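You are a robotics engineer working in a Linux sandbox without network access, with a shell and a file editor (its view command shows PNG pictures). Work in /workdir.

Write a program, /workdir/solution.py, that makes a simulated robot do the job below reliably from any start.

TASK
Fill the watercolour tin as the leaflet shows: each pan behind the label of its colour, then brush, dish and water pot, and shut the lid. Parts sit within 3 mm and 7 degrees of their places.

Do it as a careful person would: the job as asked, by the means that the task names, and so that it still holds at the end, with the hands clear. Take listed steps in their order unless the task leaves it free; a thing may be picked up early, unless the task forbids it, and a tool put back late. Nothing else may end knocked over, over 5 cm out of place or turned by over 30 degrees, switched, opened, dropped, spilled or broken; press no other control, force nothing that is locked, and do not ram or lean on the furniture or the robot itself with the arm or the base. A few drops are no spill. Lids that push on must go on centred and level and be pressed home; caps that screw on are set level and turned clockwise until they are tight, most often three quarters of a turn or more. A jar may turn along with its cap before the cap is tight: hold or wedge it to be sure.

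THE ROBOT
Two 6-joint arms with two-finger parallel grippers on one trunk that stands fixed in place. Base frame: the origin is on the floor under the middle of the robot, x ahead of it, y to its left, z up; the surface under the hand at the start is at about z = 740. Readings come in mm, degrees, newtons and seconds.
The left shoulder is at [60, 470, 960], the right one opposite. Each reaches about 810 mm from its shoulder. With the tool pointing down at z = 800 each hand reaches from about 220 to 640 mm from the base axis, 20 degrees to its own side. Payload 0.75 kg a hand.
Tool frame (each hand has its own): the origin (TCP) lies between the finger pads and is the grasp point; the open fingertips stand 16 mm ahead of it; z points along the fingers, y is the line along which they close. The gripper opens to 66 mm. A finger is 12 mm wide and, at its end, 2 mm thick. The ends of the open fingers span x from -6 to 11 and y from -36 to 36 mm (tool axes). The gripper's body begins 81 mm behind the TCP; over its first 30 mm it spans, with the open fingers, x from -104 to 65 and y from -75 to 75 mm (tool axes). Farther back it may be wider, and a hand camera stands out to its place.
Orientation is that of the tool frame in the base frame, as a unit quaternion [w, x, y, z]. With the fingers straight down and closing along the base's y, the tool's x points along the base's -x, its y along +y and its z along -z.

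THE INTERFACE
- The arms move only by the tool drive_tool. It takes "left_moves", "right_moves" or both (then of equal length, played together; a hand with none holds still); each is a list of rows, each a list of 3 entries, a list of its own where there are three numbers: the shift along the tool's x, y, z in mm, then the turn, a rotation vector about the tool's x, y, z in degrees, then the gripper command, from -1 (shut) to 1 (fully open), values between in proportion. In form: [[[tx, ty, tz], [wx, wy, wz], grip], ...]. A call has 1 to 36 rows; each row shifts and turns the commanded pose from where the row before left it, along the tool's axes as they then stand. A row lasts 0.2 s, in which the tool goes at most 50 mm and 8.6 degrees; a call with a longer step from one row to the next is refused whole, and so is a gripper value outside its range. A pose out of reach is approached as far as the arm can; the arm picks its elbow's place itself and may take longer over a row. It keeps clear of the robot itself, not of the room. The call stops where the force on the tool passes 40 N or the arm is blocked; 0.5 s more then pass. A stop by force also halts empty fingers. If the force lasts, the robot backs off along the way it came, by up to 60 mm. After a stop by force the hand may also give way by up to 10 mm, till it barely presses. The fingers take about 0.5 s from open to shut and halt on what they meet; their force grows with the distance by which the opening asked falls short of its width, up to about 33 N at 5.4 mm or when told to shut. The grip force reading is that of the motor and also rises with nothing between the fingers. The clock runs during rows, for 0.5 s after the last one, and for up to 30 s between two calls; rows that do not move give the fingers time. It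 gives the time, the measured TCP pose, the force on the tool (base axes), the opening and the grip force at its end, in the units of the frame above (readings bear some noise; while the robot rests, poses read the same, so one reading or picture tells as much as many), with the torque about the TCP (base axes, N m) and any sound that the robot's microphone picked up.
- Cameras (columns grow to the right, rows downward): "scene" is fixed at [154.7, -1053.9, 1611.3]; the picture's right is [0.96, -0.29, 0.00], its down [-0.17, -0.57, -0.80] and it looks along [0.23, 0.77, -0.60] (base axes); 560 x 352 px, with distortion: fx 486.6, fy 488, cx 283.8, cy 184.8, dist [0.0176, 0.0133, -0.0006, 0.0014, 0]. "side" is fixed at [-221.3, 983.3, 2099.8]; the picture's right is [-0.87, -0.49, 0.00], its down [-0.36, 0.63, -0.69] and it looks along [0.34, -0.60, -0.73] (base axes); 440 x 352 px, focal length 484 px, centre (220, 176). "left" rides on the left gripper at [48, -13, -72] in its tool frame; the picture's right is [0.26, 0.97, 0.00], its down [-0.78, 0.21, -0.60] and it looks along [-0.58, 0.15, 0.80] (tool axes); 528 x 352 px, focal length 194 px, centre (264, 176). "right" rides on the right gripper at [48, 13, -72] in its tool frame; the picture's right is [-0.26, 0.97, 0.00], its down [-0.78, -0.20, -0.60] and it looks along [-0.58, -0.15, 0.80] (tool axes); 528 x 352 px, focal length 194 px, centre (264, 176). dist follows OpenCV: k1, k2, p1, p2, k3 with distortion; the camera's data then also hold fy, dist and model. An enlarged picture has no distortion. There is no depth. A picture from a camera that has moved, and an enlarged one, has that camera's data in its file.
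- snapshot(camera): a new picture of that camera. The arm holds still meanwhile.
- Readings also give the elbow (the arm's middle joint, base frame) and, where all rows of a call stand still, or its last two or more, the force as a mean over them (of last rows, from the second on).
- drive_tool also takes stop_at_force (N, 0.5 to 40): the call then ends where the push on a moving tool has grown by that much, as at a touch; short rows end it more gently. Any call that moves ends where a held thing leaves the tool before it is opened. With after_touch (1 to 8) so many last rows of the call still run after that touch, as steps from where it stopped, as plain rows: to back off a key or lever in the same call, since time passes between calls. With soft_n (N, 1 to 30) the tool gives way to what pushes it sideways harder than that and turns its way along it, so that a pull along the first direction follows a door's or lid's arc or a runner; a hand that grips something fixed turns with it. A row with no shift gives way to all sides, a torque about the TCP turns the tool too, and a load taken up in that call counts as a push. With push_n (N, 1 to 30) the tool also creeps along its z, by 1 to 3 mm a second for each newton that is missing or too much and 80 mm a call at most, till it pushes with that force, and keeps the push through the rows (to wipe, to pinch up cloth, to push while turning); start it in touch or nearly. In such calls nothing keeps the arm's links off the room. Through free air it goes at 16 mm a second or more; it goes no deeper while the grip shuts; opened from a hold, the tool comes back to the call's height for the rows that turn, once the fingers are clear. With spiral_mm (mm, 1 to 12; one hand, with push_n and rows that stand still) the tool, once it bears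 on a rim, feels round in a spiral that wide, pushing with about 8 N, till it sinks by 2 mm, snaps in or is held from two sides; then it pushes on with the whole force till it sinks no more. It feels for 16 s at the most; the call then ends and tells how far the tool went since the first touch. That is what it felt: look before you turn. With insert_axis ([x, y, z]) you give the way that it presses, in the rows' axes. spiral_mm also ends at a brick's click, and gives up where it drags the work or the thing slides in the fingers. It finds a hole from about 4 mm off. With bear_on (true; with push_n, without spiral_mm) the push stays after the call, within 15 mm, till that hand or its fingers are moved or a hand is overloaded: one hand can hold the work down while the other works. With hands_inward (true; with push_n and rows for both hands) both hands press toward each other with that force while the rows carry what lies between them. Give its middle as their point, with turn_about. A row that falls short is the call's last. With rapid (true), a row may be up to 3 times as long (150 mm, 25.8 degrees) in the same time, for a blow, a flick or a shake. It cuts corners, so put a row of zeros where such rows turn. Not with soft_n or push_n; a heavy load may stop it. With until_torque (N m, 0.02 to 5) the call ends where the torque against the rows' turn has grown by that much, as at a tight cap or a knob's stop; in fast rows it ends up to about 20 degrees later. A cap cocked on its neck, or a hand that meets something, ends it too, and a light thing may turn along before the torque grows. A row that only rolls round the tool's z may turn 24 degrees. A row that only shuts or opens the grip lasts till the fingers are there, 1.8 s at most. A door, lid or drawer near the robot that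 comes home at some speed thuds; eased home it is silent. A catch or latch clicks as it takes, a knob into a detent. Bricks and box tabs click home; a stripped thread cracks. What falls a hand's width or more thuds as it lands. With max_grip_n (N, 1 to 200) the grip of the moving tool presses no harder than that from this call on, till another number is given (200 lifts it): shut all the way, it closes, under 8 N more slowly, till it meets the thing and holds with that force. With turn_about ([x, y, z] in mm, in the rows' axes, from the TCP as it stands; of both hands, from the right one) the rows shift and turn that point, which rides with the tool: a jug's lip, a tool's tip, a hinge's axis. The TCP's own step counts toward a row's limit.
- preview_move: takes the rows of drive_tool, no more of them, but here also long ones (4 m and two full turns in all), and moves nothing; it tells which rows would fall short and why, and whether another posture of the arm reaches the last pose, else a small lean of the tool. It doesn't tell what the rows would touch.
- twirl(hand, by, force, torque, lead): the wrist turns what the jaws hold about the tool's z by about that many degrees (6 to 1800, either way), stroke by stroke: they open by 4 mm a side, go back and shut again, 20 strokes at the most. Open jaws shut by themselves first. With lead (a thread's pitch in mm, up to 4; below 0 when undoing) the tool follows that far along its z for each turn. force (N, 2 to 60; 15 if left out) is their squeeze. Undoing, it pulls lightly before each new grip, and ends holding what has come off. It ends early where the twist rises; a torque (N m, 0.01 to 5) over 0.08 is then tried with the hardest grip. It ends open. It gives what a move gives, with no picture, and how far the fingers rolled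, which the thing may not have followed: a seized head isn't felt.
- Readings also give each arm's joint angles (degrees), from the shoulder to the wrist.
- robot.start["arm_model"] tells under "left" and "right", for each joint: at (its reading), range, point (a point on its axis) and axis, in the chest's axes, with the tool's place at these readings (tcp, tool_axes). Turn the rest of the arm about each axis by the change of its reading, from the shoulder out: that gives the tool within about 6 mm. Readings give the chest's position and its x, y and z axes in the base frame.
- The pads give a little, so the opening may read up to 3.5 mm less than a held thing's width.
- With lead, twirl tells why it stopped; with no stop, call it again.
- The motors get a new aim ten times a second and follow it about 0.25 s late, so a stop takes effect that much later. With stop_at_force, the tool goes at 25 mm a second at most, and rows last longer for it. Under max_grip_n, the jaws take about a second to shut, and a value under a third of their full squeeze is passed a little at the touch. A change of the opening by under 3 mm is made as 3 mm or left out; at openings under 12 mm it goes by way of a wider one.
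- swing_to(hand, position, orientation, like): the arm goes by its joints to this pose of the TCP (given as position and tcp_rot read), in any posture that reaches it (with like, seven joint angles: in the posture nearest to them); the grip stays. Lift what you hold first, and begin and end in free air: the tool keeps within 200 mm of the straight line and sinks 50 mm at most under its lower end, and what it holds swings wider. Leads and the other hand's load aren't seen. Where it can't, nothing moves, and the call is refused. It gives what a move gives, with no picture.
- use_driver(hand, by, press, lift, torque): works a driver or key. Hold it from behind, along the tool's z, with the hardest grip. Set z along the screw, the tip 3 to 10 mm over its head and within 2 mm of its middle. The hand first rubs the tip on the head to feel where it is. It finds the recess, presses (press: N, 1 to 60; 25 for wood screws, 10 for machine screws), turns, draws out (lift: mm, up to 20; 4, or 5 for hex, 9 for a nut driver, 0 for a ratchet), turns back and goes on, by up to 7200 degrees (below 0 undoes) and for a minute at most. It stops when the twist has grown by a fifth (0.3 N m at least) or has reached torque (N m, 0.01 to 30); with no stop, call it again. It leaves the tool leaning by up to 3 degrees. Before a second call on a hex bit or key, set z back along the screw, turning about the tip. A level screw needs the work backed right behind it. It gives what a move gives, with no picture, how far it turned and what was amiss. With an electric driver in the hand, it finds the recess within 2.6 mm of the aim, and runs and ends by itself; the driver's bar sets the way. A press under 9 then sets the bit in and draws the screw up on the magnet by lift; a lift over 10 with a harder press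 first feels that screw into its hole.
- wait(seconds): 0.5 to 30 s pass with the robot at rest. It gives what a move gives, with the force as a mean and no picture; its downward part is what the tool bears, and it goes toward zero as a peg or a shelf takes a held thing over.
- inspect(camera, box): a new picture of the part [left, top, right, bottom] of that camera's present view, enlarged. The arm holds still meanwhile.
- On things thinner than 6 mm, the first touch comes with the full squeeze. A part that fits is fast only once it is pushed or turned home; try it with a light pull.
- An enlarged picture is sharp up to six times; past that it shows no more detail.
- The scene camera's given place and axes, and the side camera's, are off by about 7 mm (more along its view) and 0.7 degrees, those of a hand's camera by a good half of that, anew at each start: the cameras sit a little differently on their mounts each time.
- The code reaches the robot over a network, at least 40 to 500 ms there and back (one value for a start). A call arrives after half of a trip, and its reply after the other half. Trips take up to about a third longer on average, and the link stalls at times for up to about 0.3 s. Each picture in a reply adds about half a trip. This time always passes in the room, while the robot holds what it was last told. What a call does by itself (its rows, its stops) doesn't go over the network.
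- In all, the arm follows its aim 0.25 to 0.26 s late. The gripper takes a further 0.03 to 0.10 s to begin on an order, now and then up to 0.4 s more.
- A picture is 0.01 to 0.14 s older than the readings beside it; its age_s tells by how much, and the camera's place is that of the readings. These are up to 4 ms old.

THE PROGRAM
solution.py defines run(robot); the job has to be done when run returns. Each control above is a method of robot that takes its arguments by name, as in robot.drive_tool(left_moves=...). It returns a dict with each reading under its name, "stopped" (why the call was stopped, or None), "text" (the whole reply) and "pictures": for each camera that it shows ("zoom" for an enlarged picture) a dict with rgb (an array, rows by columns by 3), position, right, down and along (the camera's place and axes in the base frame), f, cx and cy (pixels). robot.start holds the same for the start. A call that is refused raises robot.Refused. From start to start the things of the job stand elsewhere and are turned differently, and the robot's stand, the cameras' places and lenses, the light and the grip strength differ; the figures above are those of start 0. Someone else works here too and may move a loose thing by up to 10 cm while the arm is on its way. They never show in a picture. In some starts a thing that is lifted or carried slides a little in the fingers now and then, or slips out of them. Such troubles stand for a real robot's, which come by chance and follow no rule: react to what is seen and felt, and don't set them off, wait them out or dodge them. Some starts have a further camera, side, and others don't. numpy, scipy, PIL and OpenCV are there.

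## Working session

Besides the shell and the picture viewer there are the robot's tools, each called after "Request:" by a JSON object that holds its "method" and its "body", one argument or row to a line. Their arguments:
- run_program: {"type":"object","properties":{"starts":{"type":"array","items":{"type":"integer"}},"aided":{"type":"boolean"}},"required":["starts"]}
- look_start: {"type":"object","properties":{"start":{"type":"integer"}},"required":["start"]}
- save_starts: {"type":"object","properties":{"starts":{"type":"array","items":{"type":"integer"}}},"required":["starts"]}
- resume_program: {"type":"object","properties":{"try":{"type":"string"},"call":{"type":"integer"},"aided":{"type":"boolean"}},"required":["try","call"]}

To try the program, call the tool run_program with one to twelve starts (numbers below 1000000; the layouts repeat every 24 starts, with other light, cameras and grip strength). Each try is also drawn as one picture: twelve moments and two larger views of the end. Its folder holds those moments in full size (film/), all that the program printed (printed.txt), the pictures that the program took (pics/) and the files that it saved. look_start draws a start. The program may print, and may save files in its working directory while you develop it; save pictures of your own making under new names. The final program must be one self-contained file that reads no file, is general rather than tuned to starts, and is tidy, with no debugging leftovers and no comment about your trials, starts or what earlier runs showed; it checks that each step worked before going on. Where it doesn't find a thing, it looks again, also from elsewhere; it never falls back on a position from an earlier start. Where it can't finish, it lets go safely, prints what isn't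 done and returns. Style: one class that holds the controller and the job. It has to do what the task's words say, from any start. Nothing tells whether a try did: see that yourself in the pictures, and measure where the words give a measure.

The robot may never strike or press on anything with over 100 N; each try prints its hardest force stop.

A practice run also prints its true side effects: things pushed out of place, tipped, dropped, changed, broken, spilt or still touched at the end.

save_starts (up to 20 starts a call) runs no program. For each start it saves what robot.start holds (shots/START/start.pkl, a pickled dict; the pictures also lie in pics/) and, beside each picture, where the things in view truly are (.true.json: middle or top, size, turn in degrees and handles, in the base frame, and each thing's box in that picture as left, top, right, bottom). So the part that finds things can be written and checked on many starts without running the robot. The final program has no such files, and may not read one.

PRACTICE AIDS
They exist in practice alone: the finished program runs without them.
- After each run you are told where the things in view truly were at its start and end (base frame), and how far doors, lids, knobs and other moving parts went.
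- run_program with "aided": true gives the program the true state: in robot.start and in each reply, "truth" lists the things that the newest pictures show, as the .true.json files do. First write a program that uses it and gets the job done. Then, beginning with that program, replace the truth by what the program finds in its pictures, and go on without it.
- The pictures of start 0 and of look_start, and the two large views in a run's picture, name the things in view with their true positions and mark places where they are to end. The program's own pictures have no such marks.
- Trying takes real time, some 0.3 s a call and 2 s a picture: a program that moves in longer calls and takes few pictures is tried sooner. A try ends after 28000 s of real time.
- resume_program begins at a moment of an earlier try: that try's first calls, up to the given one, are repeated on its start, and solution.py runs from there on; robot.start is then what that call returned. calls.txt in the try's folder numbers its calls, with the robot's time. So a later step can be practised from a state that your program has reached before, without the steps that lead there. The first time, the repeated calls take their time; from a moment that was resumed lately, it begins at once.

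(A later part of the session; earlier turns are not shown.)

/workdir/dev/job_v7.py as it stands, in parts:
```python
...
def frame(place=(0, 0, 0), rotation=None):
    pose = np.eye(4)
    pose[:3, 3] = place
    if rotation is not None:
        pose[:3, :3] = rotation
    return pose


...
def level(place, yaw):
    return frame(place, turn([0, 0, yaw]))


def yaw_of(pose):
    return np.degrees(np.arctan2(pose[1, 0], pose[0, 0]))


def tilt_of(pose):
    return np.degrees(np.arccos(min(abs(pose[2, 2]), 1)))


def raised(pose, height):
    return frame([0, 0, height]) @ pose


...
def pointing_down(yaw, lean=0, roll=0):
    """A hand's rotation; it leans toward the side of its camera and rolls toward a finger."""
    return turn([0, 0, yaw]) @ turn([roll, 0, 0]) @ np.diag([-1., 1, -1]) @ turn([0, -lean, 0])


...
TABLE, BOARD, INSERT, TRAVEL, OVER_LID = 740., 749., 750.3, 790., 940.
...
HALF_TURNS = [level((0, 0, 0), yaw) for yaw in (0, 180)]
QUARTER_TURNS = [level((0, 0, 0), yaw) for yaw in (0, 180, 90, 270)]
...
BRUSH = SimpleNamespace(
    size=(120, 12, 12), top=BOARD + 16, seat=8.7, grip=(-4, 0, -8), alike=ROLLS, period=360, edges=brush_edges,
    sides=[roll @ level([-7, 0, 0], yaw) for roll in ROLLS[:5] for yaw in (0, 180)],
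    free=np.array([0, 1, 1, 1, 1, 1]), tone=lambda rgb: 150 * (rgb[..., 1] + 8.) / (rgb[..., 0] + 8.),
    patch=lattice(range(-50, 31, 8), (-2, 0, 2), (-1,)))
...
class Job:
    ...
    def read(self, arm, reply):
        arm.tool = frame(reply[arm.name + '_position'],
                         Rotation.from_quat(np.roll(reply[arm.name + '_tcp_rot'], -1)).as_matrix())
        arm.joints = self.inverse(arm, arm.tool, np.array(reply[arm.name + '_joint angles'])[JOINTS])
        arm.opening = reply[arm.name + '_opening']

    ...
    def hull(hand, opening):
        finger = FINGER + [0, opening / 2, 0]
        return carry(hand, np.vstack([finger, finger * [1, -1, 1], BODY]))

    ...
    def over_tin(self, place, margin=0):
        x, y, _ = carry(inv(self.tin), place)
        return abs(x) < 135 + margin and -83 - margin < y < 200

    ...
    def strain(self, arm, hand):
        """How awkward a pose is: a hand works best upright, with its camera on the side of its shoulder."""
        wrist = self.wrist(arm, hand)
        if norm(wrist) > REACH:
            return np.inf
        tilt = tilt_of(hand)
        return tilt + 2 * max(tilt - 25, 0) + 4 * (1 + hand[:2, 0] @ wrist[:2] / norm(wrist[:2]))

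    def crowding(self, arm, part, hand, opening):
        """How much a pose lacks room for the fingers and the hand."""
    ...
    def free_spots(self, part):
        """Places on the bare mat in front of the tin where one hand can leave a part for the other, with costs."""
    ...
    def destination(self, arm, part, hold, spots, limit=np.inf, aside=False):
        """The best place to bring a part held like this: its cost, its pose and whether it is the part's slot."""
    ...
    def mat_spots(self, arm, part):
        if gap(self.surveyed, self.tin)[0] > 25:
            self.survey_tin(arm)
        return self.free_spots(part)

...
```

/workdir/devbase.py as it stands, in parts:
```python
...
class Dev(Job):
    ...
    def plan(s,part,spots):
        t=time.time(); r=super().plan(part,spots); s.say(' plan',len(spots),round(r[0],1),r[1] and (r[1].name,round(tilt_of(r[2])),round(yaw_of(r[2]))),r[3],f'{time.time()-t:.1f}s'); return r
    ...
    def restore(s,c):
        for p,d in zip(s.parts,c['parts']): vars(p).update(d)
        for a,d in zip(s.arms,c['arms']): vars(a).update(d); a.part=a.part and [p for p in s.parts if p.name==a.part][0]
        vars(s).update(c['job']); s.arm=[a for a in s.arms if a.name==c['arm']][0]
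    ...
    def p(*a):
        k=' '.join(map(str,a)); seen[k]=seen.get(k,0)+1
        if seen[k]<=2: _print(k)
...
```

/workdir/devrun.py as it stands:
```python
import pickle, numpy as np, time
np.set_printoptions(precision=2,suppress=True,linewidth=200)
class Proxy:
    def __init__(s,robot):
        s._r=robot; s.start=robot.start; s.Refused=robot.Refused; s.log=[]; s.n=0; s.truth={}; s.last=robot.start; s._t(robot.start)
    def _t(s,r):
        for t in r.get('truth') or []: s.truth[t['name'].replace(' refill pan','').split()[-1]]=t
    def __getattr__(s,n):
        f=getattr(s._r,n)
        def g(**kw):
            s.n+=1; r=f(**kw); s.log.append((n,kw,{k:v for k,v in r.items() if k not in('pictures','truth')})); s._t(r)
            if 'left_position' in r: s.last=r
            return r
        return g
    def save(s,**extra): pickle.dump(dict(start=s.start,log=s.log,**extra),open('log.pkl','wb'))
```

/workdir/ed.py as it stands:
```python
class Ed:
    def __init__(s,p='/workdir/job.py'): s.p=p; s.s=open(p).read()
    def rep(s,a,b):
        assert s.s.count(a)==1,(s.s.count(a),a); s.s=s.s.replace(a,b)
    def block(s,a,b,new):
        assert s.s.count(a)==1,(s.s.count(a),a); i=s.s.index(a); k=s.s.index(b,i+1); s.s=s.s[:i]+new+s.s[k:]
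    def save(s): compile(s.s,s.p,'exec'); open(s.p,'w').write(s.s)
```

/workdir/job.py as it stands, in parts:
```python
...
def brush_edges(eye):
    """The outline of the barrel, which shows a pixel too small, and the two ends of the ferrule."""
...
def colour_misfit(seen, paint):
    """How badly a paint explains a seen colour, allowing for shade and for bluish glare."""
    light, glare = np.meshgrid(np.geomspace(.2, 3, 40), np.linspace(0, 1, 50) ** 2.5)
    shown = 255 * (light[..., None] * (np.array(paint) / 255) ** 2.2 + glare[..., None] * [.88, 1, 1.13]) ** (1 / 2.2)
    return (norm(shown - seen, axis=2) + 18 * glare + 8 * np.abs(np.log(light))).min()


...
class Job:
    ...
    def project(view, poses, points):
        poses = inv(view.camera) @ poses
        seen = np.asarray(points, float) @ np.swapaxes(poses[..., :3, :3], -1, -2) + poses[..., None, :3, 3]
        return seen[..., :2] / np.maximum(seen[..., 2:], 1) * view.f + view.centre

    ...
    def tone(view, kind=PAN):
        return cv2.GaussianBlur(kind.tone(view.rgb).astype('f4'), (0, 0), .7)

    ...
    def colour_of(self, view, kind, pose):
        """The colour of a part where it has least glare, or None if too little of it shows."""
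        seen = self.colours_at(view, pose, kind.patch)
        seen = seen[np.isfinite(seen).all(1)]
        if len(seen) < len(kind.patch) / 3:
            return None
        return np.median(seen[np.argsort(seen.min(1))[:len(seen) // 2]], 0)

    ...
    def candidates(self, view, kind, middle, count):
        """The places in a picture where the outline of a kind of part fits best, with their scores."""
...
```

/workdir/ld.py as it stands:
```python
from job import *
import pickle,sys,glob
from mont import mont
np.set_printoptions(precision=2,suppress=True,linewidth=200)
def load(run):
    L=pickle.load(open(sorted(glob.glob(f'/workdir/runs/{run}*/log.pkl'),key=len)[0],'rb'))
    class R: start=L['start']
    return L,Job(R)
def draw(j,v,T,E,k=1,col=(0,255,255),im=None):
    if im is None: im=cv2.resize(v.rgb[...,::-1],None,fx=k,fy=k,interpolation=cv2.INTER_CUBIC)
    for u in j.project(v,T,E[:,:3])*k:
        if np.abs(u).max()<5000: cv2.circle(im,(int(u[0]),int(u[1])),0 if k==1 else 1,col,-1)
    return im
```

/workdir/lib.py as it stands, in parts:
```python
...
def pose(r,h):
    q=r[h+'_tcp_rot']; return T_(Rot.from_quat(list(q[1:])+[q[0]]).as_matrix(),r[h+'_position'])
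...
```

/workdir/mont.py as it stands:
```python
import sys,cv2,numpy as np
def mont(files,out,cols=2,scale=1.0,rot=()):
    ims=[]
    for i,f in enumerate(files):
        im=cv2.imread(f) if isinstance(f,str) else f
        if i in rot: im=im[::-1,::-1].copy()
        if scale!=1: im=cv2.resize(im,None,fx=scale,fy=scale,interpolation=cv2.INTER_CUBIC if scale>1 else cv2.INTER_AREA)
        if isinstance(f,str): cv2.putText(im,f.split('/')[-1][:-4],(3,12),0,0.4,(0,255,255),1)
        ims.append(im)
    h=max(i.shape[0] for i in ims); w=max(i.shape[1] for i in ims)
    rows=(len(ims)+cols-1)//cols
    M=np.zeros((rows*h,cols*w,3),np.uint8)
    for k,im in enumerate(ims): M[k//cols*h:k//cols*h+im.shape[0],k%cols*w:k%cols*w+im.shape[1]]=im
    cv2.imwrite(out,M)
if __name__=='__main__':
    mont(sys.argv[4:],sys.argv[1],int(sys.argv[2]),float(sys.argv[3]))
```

View /workdir/pics/m.png

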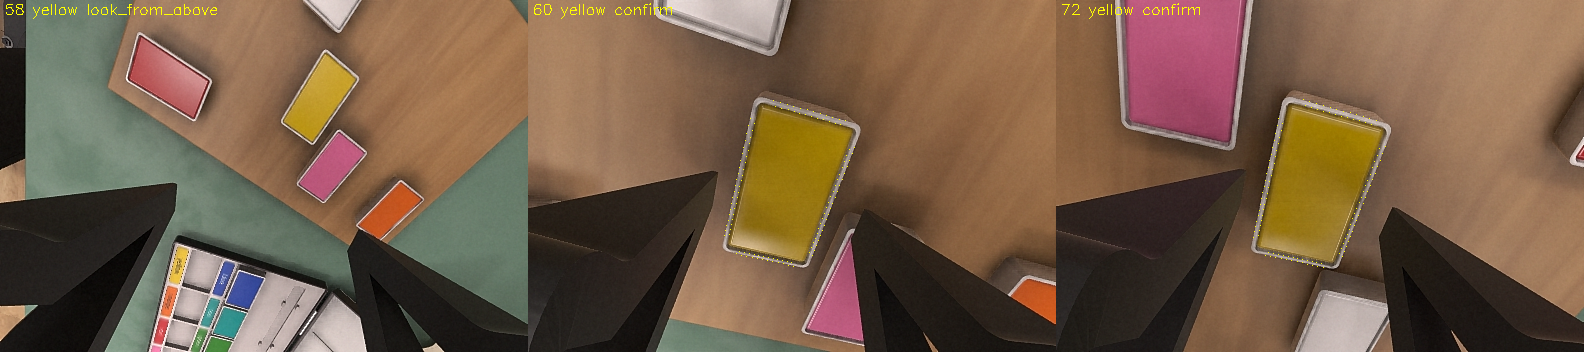

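```bash
cd /workdir; python - <<'E'
from ed import Ed
e=Ed()
e.rep("""    size=(47, 28, 14), top=BOARD + 12, seat=7.7, grip=(0, 0, -7.5), sides=QUARTER_TURNS, alike=HALF_TURNS, period=180,
    free=np.ones(6), edges""","""    size=(47, 28, 14), top=BOARD + 12, seat=7.7, grip=(0, 0, -7.5), alike=HALF_TURNS, period=180,
    sides=QUARTER_TURNS + [frame([x, 0, 0]) @ side for x in (-10, 10) for side in HALF_TURNS],
    free=np.ones(6), edges""")
e.rep("""    def slack(self, part):
        return 7 if self.over_tin(part.pose[:3, 3]) else 12

""","")
e.block("    def plan(self, part, spots):","    def mat_spots",'''    def plan(self, part, spots):
        """The best way to take a part: its cost, the arm, the hand's pose on the part and the fingers' opening."""
        kind, options = part.kind, []
        floor = INSERT + .5 if part.pose[2, 3] - kind.size[2] > TABLE + 4 else TABLE
        slacks = (7,) if self.over_tin(part.pose[:3, 3]) else (12, 7)
        for arm, side, lean, slack in product(self.arms, kind.sides, (0, 8, 15, 20, 25, 30, 35, 40), slacks):
            grasp = side @ raised(frame(kind.grip, pointing_down(0, lean)), 5 * np.sin(np.radians(lean)))
            width = self.width(kind, inv(grasp))
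            cost = (.3 * self.strain(arm, part.pose @ grasp) + .6 * (width - kind.size[1]) + 2 * (slacks[0] - slack)
                    + .8 * abs(side[0, 3] - kind.sides[0][0, 3])
                    + self.random.uniform(0, 8) * np.clip(part.tries - 3, 0, 4))
            options.append((cost, arm, grasp, width + slack))
        best = 200, None, None, None
        for cost, arm, grasp, opening in sorted(options, key=lambda option: option[0]):
            if cost < best[0]:
                sunk = max(floor - self.hull(part.pose @ grasp, opening)[:, 2].min(), 0) * (kind is BRUSH)
                grasp = raised(grasp, sunk)
                cost += self.crowding(arm, part, part.pose @ grasp, opening) + 8 * sunk
                more, place, _ = self.destination(arm, part, inv(grasp), spots, best[0] - cost)
                if place is not None:
                    best = cost + more, arm, grasp, opening
        return best

''')
e.rep("""        cost, arm, grasp, _ = self.plan(part, [])
        if cost > 35:
            cost, arm, grasp, _ = self.plan(part, self.mat_spots(self.arm, part))""","""        cost, arm, grasp, opening = self.plan(part, [])
        if cost > 35:
            cost, arm, grasp, opening = self.plan(part, self.mat_spots(self.arm, part))""")
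e.rep("arm.grip = (self.width(part.kind, inv(grasp)) + self.slack(part)) / 33 - 1","arm.grip = opening / 33 - 1")
e.save()
E
cat > replan.py <<'E'
from ld import *
import devbase,time,os,importlib.util
spec=importlib.util.spec_from_file_location('old','dev/job_v7.py'); old=importlib.util.module_from_spec(spec); spec.loader.exec_module(old)
def prep(M,L,c):
    class R: start=L['start']
    j=M.Job(R); devbase.Dev.restore(j,c); return j
def best(j,p):
    r=j.plan(p,[])
    if r[0]>35: r=j.plan(p,j.free_spots(p))
    return r
f=lambda r:f"{r[0]:.0f} {r[1].name} t{tilt_of(r[2]):.0f} y{yaw_of(r[2]):.0f} x{r[2][0,3]:.0f} {r[3]}" if r[1] else 'none'
for run in sys.argv[1:]:
    L,_=load(run); T=open(glob.glob(f'runs/{run}')[0]+'/trace.txt').read().split('\n'); n=0; tt=0
    for l in T:
        if 'INSTALL' in l:
            k=int(l[1:].split()[0]); name=l.split()[-1]; out=[]
            import job
            for M in (old,job):
                j=prep(M,L,L['points'][k]); p=[p for p in j.parts if p.name==name][0]; p.tries=0
                if p.pose is None and run.endswith('115'): p.pose=level([432,268,762],84)
                if p.pose is None: break
                t=time.time(); out.append(f(best(j,p))); t=time.time()-t
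            if out:
                n+=1; tt=max(tt,t)
                if out[0].split()[1:5]!=out[1].split()[1:5] or out[1].split()[-1] in('35.0','19','54.0'): print(run,k,name,'|',out[0],'|',out[1])
    print(run,n,f'{tt:.1f}s')
E
python replan.py 044_start115 044_start109 044_start112 044_start107 044_start108 044_start110 042_start79 042_start82
```

```text
044_start115 184 yellow | 27 left t0 y-0 x0 True | 13 left t0 y180 x10 40.0
044_start115 196 yellow | 25 left t0 y-0 x0 True | 13 left t0 y180 x10 40.0
044_start115 208 yellow | 26 left t0 y-0 x0 True | 13 left t0 y180 x10 40.0
044_start115 220 yellow | 25 left t0 y-0 x0 True | 13 left t0 y180 x10 40.0
044_start115 232 yellow | 23 left t0 y180 x0 True | 13 left t0 y180 x10 40.0
044_start115 289 red | 20 left t15 y-0 x0 True | 19 left t8 y-0 x10 40.000000000000014
044_start115 21 0.7s
044_start109 292 orange | 11 right t8 y180 x0 True | 8 right t0 y180 x-10 40.0
044_start109 398 pink | 11 right t8 y180 x0 True | 9 right t0 y180 x-10 40.0
044_start109 477 white | 15 right t8 y-0 x0 True | 12 right t0 y-0 x10 40.00000000000001
044_start109 21 0.7s
044_start112 301 pink | 13 right t8 y180 x0 True | 11 right t0 y180 x-10 40.0
044_start112 20 0.7s
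044_start107 16 0.5s
044_start108 100 green | 47 right t8 y-0 x0 False | 42 right t25 y-0 x10 40.00000000000001
044_start108 18 0.5s
044_start110 19 0.6s
042_start79 40 blue | 26 left t15 y-0 x0 True | 24 left t8 y-0 x10 40.000000000000014
042_start79 19 0.5s
042_start82 40 blue | 16 left t8 y-0 x0 True | 16 left t0 y-0 x-10 40.00000000000001
042_start82 135 green | 94 right t40 y180 x0 True | 83 right t35 y180 x-10 40.0
042_start82 232 white | 17 right t8 y180 x0 True | 14 right t0 y180 x-10 40.0
042_start82 21 0.6s
```

```bash
cd /workdir; cat > v5.py <<'E'
from ld import *
L,j=load('043_start101'); ims=[]
for i in range(142,160):
    v=L['views'][i]; im=v.rgb[...,::-1].copy(); t=v.truth['brush']
    u=j.project(v,np.eye(4),[t['centre']])[0]
    if not (0<u[0]<528 and 0<u[1]<352): continue
    d=v.camera[:3,:3]@np.r_[(np.array([264,176])-v.centre)/v.f,1]; mid=v.camera[:3,3]+d*(749-v.camera[2,3])/d[2]
    for pose,score in j.candidates(v,BRUSH,mid,2):
        col=j.colour_of(v,BRUSH,pose)
        draw(j,v,pose,brush_edges(np.array([0,0,300.])),im=im)
        print(i,pose[:2,3].round(),round(yaw_of(pose)),round(score,2),col is not None and round(colour_misfit(col,(100,42,48)),1),t['centre'])
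    ims+=[im,cv2.cvtColor(j.tone(v,BRUSH).clip(0,255).astype('u1'),cv2.COLOR_GRAY2BGR)]
mont(ims[:6],'pics/m2.png',2,1)
E
python v5.py
```

```text
142 [436. -26.] 96 0.67 23.0 [455.0, 44.0, 764.0]
142 [460.  46.] -84 0.56 1.3 [455.0, 44.0, 764.0]
143 [460.  45.] -84 0.72 1.2 [455.0, 44.0, 764.0]
143 [439. -21.] 96 0.62 22.6 [455.0, 44.0, 764.0]
144 [453. 100.] 96 0.48 5.1 [455.0, 44.0, 764.0]
144 [515.  57.] 168 0.35 16.6 [455.0, 44.0, 764.0]
145 [826. 131.] 0 0.39 19.5 [455.0, 44.0, 764.0]
145 [630. 117.] -18 0.35 34.9 [455.0, 44.0, 764.0]
146 [458.  49.] -84 0.83 4.5 [455.0, 44.0, 764.0]
146 [432.  -8.] -84 0.58 81.1 [455.0, 44.0, 764.0]
147 [460.  45.] -84 0.72 4.0 [455.0, 44.0, 764.0]
147 [439. -23.] 96 0.65 44.4 [455.0, 44.0, 764.0]
148 [500. 199.] -165 0.38 33.6 [455.0, 44.0, 764.0]
148 [524. 126.] 6 0.37 18.3 [455.0, 44.0, 764.0]
149 [439. -53.] -84 0.6 44.7 [455.0, 44.0, 764.0]
149 [ 444. -113.] -84 0.43 47.9 [455.0, 44.0, 764.0]
150 [432. -70.] 96 0.68 42.9 [455.0, 44.0, 764.0]
150 [425.  13.] -84 0.67 52.1 [455.0, 44.0, 764.0]
152 [427.  21.] -84 0.67 66.9 [455.0, 44.0, 764.0]
152 [457.  76.] 96 0.54 2.1 [455.0, 44.0, 764.0]
153 [431. -85.] 96 0.67 58.3 [455.0, 44.0, 764.0]
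153 [423.  -1.] -84 0.55 73.5 [455.0, 44.0, 764.0]
154 [442. -89.] 96 0.49 53.9 [455.0, 44.0, 764.0]
154 [508.  58.] 99 0.39 15.1 [455.0, 44.0, 764.0]
155 [420.  75.] -84 0.59 74.4 [455.0, 44.0, 764.0]
155 [422.  13.] -90 0.4 42.7 [455.0, 44.0, 764.0]
```

View /workdir/pics/m2.png

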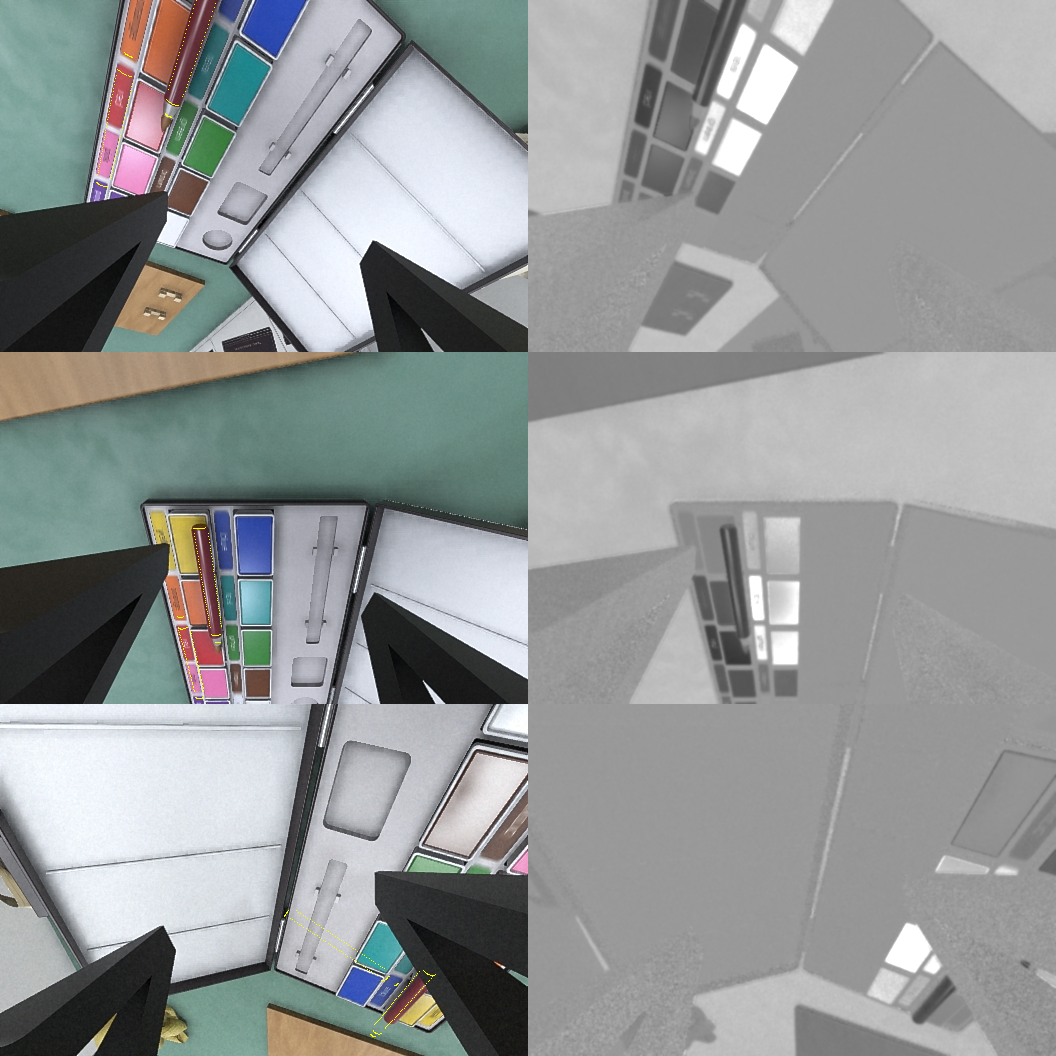

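```bash
cd /workdir && wc -l job.py && sed -n 1,420p job.py
```

```text
1306 job.py
"""Fills the watercolour tin with its ten pans, brush, dish and water pot, and shuts the lid.

Poses are 4 x 4 matrices in mm and degrees. A hand's frame lies between its fingertips, a part's in the middle
of its top, and the tin's in the middle of its insert, with x along the rows and y toward the hinge.
An edge model is an array of rows: a point, the edge's direction there, and the direction to its brighter side.
"""
from itertools import product
from types import SimpleNamespace

import cv2
import numpy as np
from numpy.linalg import inv, norm
from scipy.optimize import least_squares, linear_sum_assignment
from scipy.spatial.transform import Rotation


def turn(vector):
    return Rotation.from_rotvec(np.radians(vector)).as_matrix()


def turn_of(matrix):
    return np.degrees(Rotation.from_matrix(matrix[:3, :3]).as_rotvec())


def frame(place=(0, 0, 0), rotation=None):
    pose = np.eye(4)
    pose[:3, 3] = place
    if rotation is not None:
        pose[:3, :3] = rotation
    return pose


def frames(vectors):
    """Poses from rows of three turns and three shifts."""
    poses = np.tile(np.eye(4), (len(vectors), 1, 1))
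    poses[:, :3, :3], poses[:, :3, 3] = turn(vectors[:, :3]), vectors[:, 3:]
    return poses


def level(place, yaw):
    return frame(place, turn([0, 0, yaw]))


def yaw_of(pose):
    return np.degrees(np.arctan2(pose[1, 0], pose[0, 0]))


def tilt_of(pose):
    return np.degrees(np.arccos(min(abs(pose[2, 2]), 1)))


def raised(pose, height):
    return frame([0, 0, height]) @ pose


def carry(pose, points):
    return np.asarray(points, float) @ pose[:3, :3].T + pose[:3, 3]


def carry_edges(pose, edges):
    return np.hstack([carry(pose, edges[:, :3]), edges[:, 3:6] @ pose[:3, :3].T, edges[:, 6:] @ pose[:3, :3].T])


def gap(a, b):
    return norm(a[:3, 3] - b[:3, 3]), norm(turn_of(inv(a) @ b))


def blend(a, b, share):
    return frame(a[:3, 3] + share * (b[:3, 3] - a[:3, 3]), a[:3, :3] @ turn(share * turn_of(inv(a) @ b)))


def between(a, b, step, angle=8.):
    count = int(max(np.array(gap(a, b)) / [step, angle])) + 1
    return [blend(a, b, (k + 1) / count) for k in range(count)]


def pointing_down(yaw, lean=0, roll=0):
    """A hand's rotation; it leans toward the side of its camera and rolls toward a finger."""
    return turn([0, 0, yaw]) @ turn([roll, 0, 0]) @ np.diag([-1., 1, -1]) @ turn([0, -lean, 0])


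def lattice(xs, ys, zs):
    return np.array(list(product(xs, ys, zs)), float)


def corners(length, width, height):
    return lattice((-length / 2, length / 2), (-width / 2, width / 2), (0, -height))


def distance_to_box(points, pose, size):
    beyond = np.abs(carry(inv(pose), points) + [0, 0, size[2] / 2]) - np.array(size) / 2
    return (norm(beyond.clip(0), axis=1) + beyond.max(1).clip(None, 0)).min()


def line(a, b, bright, count, margin=.1):
    a, b = np.array(a, float), np.array(b, float)
    points = a + np.linspace(margin, 1 - margin, count)[:, None] * (b - a)
    return np.hstack([points, np.tile(np.r_[(b - a) / norm(b - a), bright], (count, 1))])


def rectangle(x, y, length, width, out, counts=(10, 6), margin=.12):
    a, b = length / 2, width / 2
    return np.vstack([edge for s in (-1, 1) for edge in (
        line([x - a, y + s * b, 0], [x + a, y + s * b, 0], [0, s * out, 0], counts[0], margin),
        line([x + s * a, y - b, 0], [x + s * a, y + b, 0], [s * out, 0, 0], counts[1], 1.4 * margin))])


def circle(x, y, radius, count=36):
    a = np.arange(count) * 2 * np.pi / count
    c, s, zero = np.cos(a), np.sin(a), 0 * a
    return np.c_[x + radius * c, y + radius * s, zero, -s, c, zero, c, s, zero]


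def wall_edges(eye):
    edges = rectangle(0, 0, 258.6, 154.6, -1, (50, 40), .03)
    slant = ((eye - edges[:, :3]) * edges[:, 6:]).sum(1) / eye[2]
    edges[slant < 0, 2] = 3.7
    return edges[slant < 1]


def pot_edges(eye):
    edges = circle(0, 0, 16, 96)
    edges[edges[:, 6:8] @ eye[:2] > 16, 2] = -5
    return edges


def brush_edges(eye):
    """The outline of the barrel, which shows a pixel too small, and the two ends of the ferrule."""
    around = np.arctan2(eye[1], eye[2] + 6)
    edges = []
    for s in (-1, 1):
        out = np.array([0, s * np.cos(around), -s * np.sin(around)])
        edges.append(line(6 * out + [-60, 0, -6], 6 * out + [36, 0, -6], out, 40, .06))
    for x, radius, bright, count in ((-60.5, 5.2, -1, 20), (35.8, 5.1, 1, 14), (46.4, 2.85, -1, 30)):
        a = around + np.linspace(-.9, .9, count) + np.pi * (eye[0] < x < 0)
        c, s, zero = np.cos(a), np.sin(a), 0 * a
        edges.append(np.c_[zero + x, radius * s, radius * c - 6, zero, c, -s, zero + bright, zero, zero])
    edges = np.vstack(edges)
    edges[:100, :3] -= edges[:100, 6:] * norm(edges[:100, :3] - eye, axis=1)[:, None] / 310
    return edges


def face_edges(eye):
    """The balloons on the lid and its outline, in the frame of its hinge, without the front with the catch."""
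    edges = [carry_edges(frame([x, y, FACE]), circle(0, 0, 14, 16) * [1, 1.15, 1, 1, 1, 1, -1, -1, 1])
             for x, y in BALLOONS]
    for height, out in ((FACE, 1), (2, -1)):
        ring = carry_edges(frame([0, -79.5, height]), rectangle(0, 0, 260.4, 156.6, 1, (30, 30), .05))
        sight, ring[:, 8] = eye - ring[:, :3], out
        outline = ((sight * ring[:, 6:])[:, :2].sum(1) > 0) != (sight[:, 2] * out > 0)
        edges.append(ring[outline & (ring[:, 7] >= 0)])
    return np.vstack(edges)


def sample(image, pixels):
    flat = (pixels.reshape(-1, 2) - .5).astype('f4')
    padded = np.concatenate([flat, np.zeros((4096 - len(flat) % 4096, 2), 'f4')]).reshape(-1, 4096, 2)
    values = cv2.remap(image, padded, None, cv2.INTER_LINEAR, borderValue=(np.nan,) * 4)
    return values.reshape((-1,) + image.shape[2:])[:len(flat)].reshape(pixels.shape[:-1] + image.shape[2:])


def chroma(rgb):
    log = np.log(np.asarray(rgb, 'f4') + 15)
    return np.stack([log[..., 0] - log[..., 1], log[..., 2] - (log[..., 0] + log[..., 1]) / 2], -1)


def colour_misfit(seen, paint):
    """How badly a paint explains a seen colour, allowing for shade and for bluish glare."""
    light, glare = np.meshgrid(np.geomspace(.2, 3, 40), np.linspace(0, 1, 50) ** 2.5)
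    shown = 255 * (light[..., None] * (np.array(paint) / 255) ** 2.2 + glare[..., None] * [.88, 1, 1.13]) ** (1 / 2.2)
    return (norm(shown - seen, axis=2) + 18 * glare + 8 * np.abs(np.log(light))).min()


TABLE, BOARD, INSERT, TRAVEL, OVER_LID = 740., 749., 750.3, 790., 940.
REACH = 585.
TIPS = frame([3.9, 0, 14.4])
JOINTS = [0, 1, 3, 4, 5, 6]
FINGER = np.array([[x, y, -z] for z, y, back, front in (
    (-1.6, 0, -5, 5), (-1.6, 2, -5, 5), (7, 5, -7, 6), (14, 8, -10, 8), (25, 13, -15, 10), (45, 23, -24, 14))
    for x in (back, 0, front)], float)
FINGER_BLOCKS = (((5, 0, 0), (-5, 0, 0), (5, 2, 0), (14, 23, -45), (14, 0, -45), (-24, 3, -50), (-24, 30, -50)),
                 [*lattice((-120, 6), (10, 58), (-52, -70)), (6, 18, -40), (6, 56, -40)])
BODY = np.vstack([lattice((-32, 0, 32), range(-75, 76, 15), (-95, -125)),
                  lattice(range(-104, -32, 15), range(-40, 41, 20), (-95, -125)),
                  lattice((35, 50, 65), range(-30, 31, 15), (-80, -110))])

COLOURS = dict(blue=(31, 62, 152), teal=(16, 130, 126), green=(52, 130, 46), brown=(82, 49, 28), white=(190, 192, 192),
               yellow=(178, 152, 10), orange=(184, 81, 14), red=(148, 29, 33), pink=(177, 88, 126),
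               purple=(89, 47, 131))
WELLS = {name: ((i % 5 - 2) * 50.9, (-1.8, -46.8)[i // 5]) for i, name in enumerate(COLOURS)}
SLOTS = dict(WELLS, brush=(-60.1, 51.8), dish=(42.1, 51.8), pot=(99.2, 51.8))
TIN_EDGES = np.vstack([rectangle(x, y, 48.2, 29.2, 1) for x, y in WELLS.values()]
                      + [rectangle(x, y - 22.57, 45.7, 10.87, 1, (10, 2), .2)
                         for name, (x, y) in WELLS.items() if name != 'white']
                      + [rectangle(*SLOTS['brush'], 122.6, 12.9, 1, (20, 3), .15),
                         rectangle(*SLOTS['dish'], 45.2, 35.3, 1, margin=.2), circle(*SLOTS['pot'], 16.5)])
TIN_PAINT = np.array(
    [[x + dx, y - 22.57 + dy, 0, *COLOURS[name]] for name, (x, y) in WELLS.items()
     for dx in (-19, -14, 14, 19) for dy in (-3, 3)]
    + [[x + dx, y + dy, 0, 200, 200, 200] for x, y in WELLS.values()
       for dx, dy in ((-14, -15.5), (14, -15.5), (25.4, -22.5), (25.4, 0))]
    + [[x, y, 0, 200, 200, 200] for x in range(-120, 121, 20) for y in (20, 30, 72)], float)
TIN_WALLS = ([(frame([0, y, 3.7]), (264, 3, 14)) for y in (-78, 78)]
             + [(frame([x, 0, 3.7]), (3, 159, 14)) for x in (-130.5, 130.5)])
HINGE, FACE = (0, 79, 3.7), 16
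LID_OPEN, LID_RAISED, LID_SIZE = 135, 66, (264, 166, 17.5)
BALLOONS = {(-73.4, -48.2): (200, 62, 72), (-36.7, -56): (230, 115, 65), (0, -48.2): (215, 185, 50),
            (36.7, -56): (50, 145, 150), (73.4, -48.2): (215, 105, 155)}
LID_PAINT = np.array(
    [[x + dx, y + dy, FACE, *paint] for (x, y), paint in BALLOONS.items() for dx in (-5, 5) for dy in (-7, 7)]
    + [[x, y, FACE, 75, 65, 72] for x in range(-110, 111, 44) for y in (-135, -100, -17)])
FORKS = ((105, 60, 8), (80, 60, 8), (105, 48, 8), (105, 60, -10), (105, 48, -10), (80, 60, 20), (60, 60, 20),
         (60, 60, 28), (105, 40, -20))
RIM = rectangle(0, 0, 47.35, 28.2, -1, (20, 12)), rectangle(0, 0, 44.9, 25.75, 1, (20, 12))
HALF_TURNS = [level((0, 0, 0), yaw) for yaw in (0, 180)]
QUARTER_TURNS = [level((0, 0, 0), yaw) for yaw in (0, 180, 90, 270)]
ALL_TURNS = [level((0, 0, 0), yaw) for yaw in range(0, 360, 30)]
ROLLS = [frame([0, 0, -6], turn([roll, 0, 0])) @ frame([0, 0, 6]) for roll in (0, 10, -10, 20, -20, 30, -30)]

# top: usual height when loose; seat: height of the top over the insert when home; grip: where the fingertips go;
# sides: the ways it can be taken; alike: the turns that leave it looking the same; patch: where its colour shows.
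PAN = SimpleNamespace(
    size=(47, 28, 14), top=BOARD + 12, seat=7.7, grip=(0, 0, -7.5), alike=HALF_TURNS, period=180,
    sides=QUARTER_TURNS + [frame([x, 0, 0]) @ side for x in (-10, 10) for side in HALF_TURNS],
    free=np.ones(6), edges=lambda eye: np.vstack(RIM), tone=lambda rgb: rgb.min(2),
    patch=lattice(range(-16, 17, 4), (-8, 0, 8), (-1,)))
PALE_PAN = SimpleNamespace(**dict(vars(PAN), edges=lambda eye: RIM[0]))
DISH = SimpleNamespace(
    size=(44, 34.4, 15), top=BOARD + 13, seat=7, grip=(0, 0, -7.5), sides=QUARTER_TURNS, alike=HALF_TURNS,
    period=180, free=np.ones(6), edges=lambda eye: rectangle(0, 0, 44.3, 34.5, -1, (28, 20), .15),
    tone=lambda rgb: (rgb @ [-.7, 0, 1] + 60).clip(0), patch=lattice(range(-18, 19, 4), (-13, 0, 13), (0,)))
POT = SimpleNamespace(
    size=(32, 32, 19), top=BOARD + 17, seat=12.2, grip=(0, 0, -8), sides=ALL_TURNS, alike=ALL_TURNS, period=1,
    free=np.array([1, 1, 0, 1, 1, 1]), edges=pot_edges, tone=lambda rgb: rgb.max(2),
    patch=lattice(range(-9, 10, 3), (-9, 0, 9), (0,)))
BRUSH = SimpleNamespace(
    size=(120, 12, 12), top=BOARD + 16, seat=8.7, grip=(-4, 0, -8), alike=ROLLS, period=360, edges=brush_edges,
    sides=[roll @ level([-7, 0, 0], yaw) for roll in ROLLS[:5] for yaw in (0, 180)],
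    free=np.array([0, 1, 1, 1, 1, 1]), tone=lambda rgb: 150 * (rgb[..., 1] + 8.) / (rgb[..., 0] + 8.),
    patch=lattice(range(-50, 31, 8), (-2, 0, 2), (-1,)))
REVERSED = level([-24.6, 0, 0], 180)
# The white pan is the last of the pans, as an empty well looks much like it.
PARTS = ([(name, PAN, paint) for name, paint in COLOURS.items() if name != 'white']
         + [('white', PAN, COLOURS['white']), ('brush', BRUSH, (100, 42, 48)), ('dish', DISH, (76, 105, 125)),
            ('pot', POT, (62, 66, 70))])


class Trouble(Exception):
    """A step did not work out."""


class Job:
    def __init__(self, robot):
        self.robot = robot
        self.random = np.random.default_rng(0)
        self.arms = [self.make_arm(name, side) for name, side in (('left', 1), ('right', -1))]
        self.arm = self.arms[1]
        self.tin = level([450, -30, INSERT], -90)
        self.surveyed = self.mat = None
        self.lid_angle = LID_OPEN
        self.ready = self.full = self.pressed = self.shut = False
        self.parts = [SimpleNamespace(name=name, kind=kind, paint=paint, slot=frame([*SLOTS[name], kind.seat]),
                                      pose=None, colour=None, last=None, rest=None, misses=[], seated=False, relays=0,
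                                      tries=0)
                      for name, kind, paint in PARTS]

    # Kinematics

    def make_arm(self, name, side):
        start = self.robot.start
        model, chest = start['arm_model'][name], np.array(start['chest position'])
        axes = np.array(model['axis'])[JOINTS]
        arm = SimpleNamespace(
            name=name, side=side, axes=axes / norm(axes, axis=1)[:, None],
            points=np.array(model['point'])[JOINTS] + chest, zero=np.array(model['at'])[JOINTS],
            limits=np.array(model['range'])[JOINTS],
            home=frame(model['tcp'] + chest, Rotation.from_matrix(np.array(model['tool_axes']).T).as_matrix()),
            base=np.eye(4), offset=np.zeros(6), white=np.full(3, 200.), grip=1., part=None, hold=None, parked=False,
            lag=np.array([[.1, 1., .85, .12, .2, .2], [-.1, -.3, -.15, -.12, -.2, -.2]]))
        self.read(arm, start)
        picture = start['pictures'][name]
        axes = Rotation.from_matrix(np.c_[picture['right'], picture['down'], picture['along']]).as_matrix()
        arm.eye = inv(arm.tool @ TIPS) @ frame(picture['position'], axes)
        return arm

    @staticmethod
    def forward(arm, joints):
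        pose, columns = np.eye(4), []
        for axis, point, spin in zip(arm.axes, arm.points, turn(arm.axes * (joints - arm.zero)[:, None])):
            columns.append((pose[:3, :3] @ axis, carry(pose, point)))
            pose = pose @ frame(point - spin @ point, spin)
        pose = pose @ arm.home
        axes, points = np.array(columns).transpose(1, 0, 2)
        return pose, np.vstack([np.radians(np.cross(axes, pose[:3, 3] - points)).T, axes.T])

    def inverse(self, arm, tool, joints):
        for _ in range(40):
            pose, jacobian = self.forward(arm, joints)
            error = np.r_[tool[:3, 3] - pose[:3, 3], turn_of(tool @ inv(pose))]
            if norm(error) < .003:
                return joints
            step = np.linalg.solve(jacobian.T @ jacobian + 1e-3 * np.eye(6), jacobian.T @ error)
            joints = joints + step * min(1, 20 / np.abs(step).max())
        raise Trouble('a pose is out of reach')

    def hand(self, arm, joints=None):
        """Where the fingertips truly are at these joint readings."""
        return arm.base @ self.forward(arm, (arm.joints if joints is None else joints) + arm.offset)[0] @ TIPS

    def joints_for(self, arm, hand, near=None):
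        if near is None:
            towards = hand[:3, 3] - arm.points[1]
            waist = -arm.side * np.degrees(np.arctan2(towards[1], towards[0]))
            near = np.array([waist, 25, 70, 0, 75, (arm.side * yaw_of(hand) + waist) % 360 - 180])
        return self.inverse(arm, inv(arm.base) @ hand @ inv(TIPS), near + arm.offset) - arm.offset

    @staticmethod
    def wrist(arm, hand):
        """From the shoulder to the wrist."""
        return carry(hand, [0, 0, -200] - TIPS[:3, 3]) - carry(arm.base, arm.points[1])

    def reaches(self, arm, hand, limit=REACH, margin=10):
        if not 260 < norm(self.wrist(arm, hand)) < limit:
            return False
        try:
            joints = self.joints_for(arm, hand)
        except Trouble:
            return False
        return joints[4] > 12 and min((joints - arm.limits[:, 0]).min(), (arm.limits[:, 1] - joints).min()) > margin

    def within_reach(self, arm, hand):
        wrist = self.wrist(arm, hand)
        share = np.sqrt(max((REACH + 8) ** 2 - wrist[2] ** 2, 0)) / norm(wrist[:2])
        return frame([*(wrist[:2] * min(share - 1, 0)), 0]) @ hand

    # Moving

    def read(self, arm, reply):
        arm.tool = frame(reply[arm.name + '_position'],
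                         Rotation.from_quat(np.roll(reply[arm.name + '_tcp_rot'], -1)).as_matrix())
        arm.joints = self.inverse(arm, arm.tool, np.array(reply[arm.name + '_joint angles'])[JOINTS])
        arm.opening = reply[arm.name + '_opening']

    def anchor(self, arm):
        """Sets the commanded pose, which is not reported, to a known one."""
        quaternion = np.roll(Rotation.from_matrix(arm.tool[:3, :3]).as_quat(), 1)
        arm.command = arm.tool
        try:
            self.read(arm, self.robot.swing_to(hand=arm.name, position=arm.tool[:3, 3].tolist(),
                                               orientation=quaternion.tolist(),
                                               like=np.insert(arm.joints, 2, 0).tolist()))
        except self.robot.Refused:
            self.read(arm, self.robot.wait(seconds=.5))

    def drive(self, arm, commands, rest=0):
        rows = []
        for command in commands:
            for pose in between(arm.command, command, 49, 8.5):
                step = inv(arm.command) @ pose
                rows.append([step[:3, 3].round(1).tolist(), turn_of(step).round(2).tolist(), arm.grip])
                arm.command = arm.command @ frame(rows[-1][0], turn(rows[-1][1]))
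        rows += [[[0, 0, 0], [0, 0, 0], arm.grip]] * rest
        for first in range(0, len(rows), 36):
            reply = self.robot.drive_tool(**{arm.name + '_moves': rows[first:first + 36]})
            self.read(arm, reply)
            if reply['stopped']:
                raise Trouble('the %s arm was stopped: %s' % (arm.name, reply['stopped']))

    def aim(self, arm, joints, way):
        """The command that brings the joints there against sag and friction, moving each the given way."""
        wrist = self.wrist(arm, self.hand(arm, joints))
        backward, forward = arm.lag + np.outer([.0029, .0013], [0, norm(wrist[:2]), 0, 0, 0, 0])
        return self.forward(arm, joints - (backward + forward) / 2 - way * (forward - backward) / 2)[0]

    def move(self, arm, *goals, step=35.):
        pose, joints, commands = self.hand(arm), arm.joints, []
        for goal in goals:
            for pose in between(pose, goal, step):
                wanted = self.joints_for(arm, pose, joints)
                way, joints = np.clip((wanted - joints) / .2, -1, 1), wanted
                commands.append(self.aim(arm, joints, way))
        self.drive(arm, commands + [commands[-1], self.aim(arm, joints, 0)])
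        if gap(self.hand(arm), pose)[0] > 25:
            raise Trouble('the %s arm did not arrive' % arm.name)

    def ease(self, arm, goal, learn=.3, brief=False):
        """A short, exact move that ends slowly, or a brief one that keeps up its push. Returns its miss."""
        joints = self.joints_for(arm, goal, arm.joints)
        way = np.clip((joints - arm.joints) / .04, -1, 1)
        start, end = arm.command, self.aim(arm, joints, way)
        count = 7 + int(gap(start, end)[0] / 15)
        shares = 1 - (1 - np.arange(1, count + 2).clip(0, count) / count) ** 2.5
        self.drive(arm, between(start, end, 6) if brief else
                   [blend(start, end, share) for share in shares] + [self.aim(arm, joints, 0)])
        moved = np.flatnonzero(np.abs(way) == 1)
        arm.lag[(way[moved] > 0).astype(int), moved] += learn * (arm.joints - joints)[moved].clip(-.6, .6)
        return (self.hand(arm) - goal)[:3, 3]

    def lower(self, arm, goal, clear, last):
        """Steers the hand down to a last height over a pose, or till it meets something, which it cannot above clear.
        Returns the height left."""
        for _ in range(3):
            aim = height = (self.hand(arm) - goal)[2, 3]
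            while height > last + .8 and height - aim < 4:
                aim = min(aim, height) - min(height - last, 2.5)
                height = aim + self.ease(arm, raised(goal, aim), .35 * (aim > clear), brief=True)[2]
            if height > last - 1.5:
                break
            self.ease(arm, raised(goal, last + .5))
        self.drive(arm, [self.aim(arm, arm.joints, 0)])
        return height

    def set_opening(self, arm, opening, rest=3):
        arm.grip = float(np.clip(opening / 33 - 1, -1, 1))
        self.drive(arm, [], rest)

    def hinge(self, angle):
        return self.tin @ frame(HINGE, turn([-angle, 0, 0]))

    def lid(self, angle):
```

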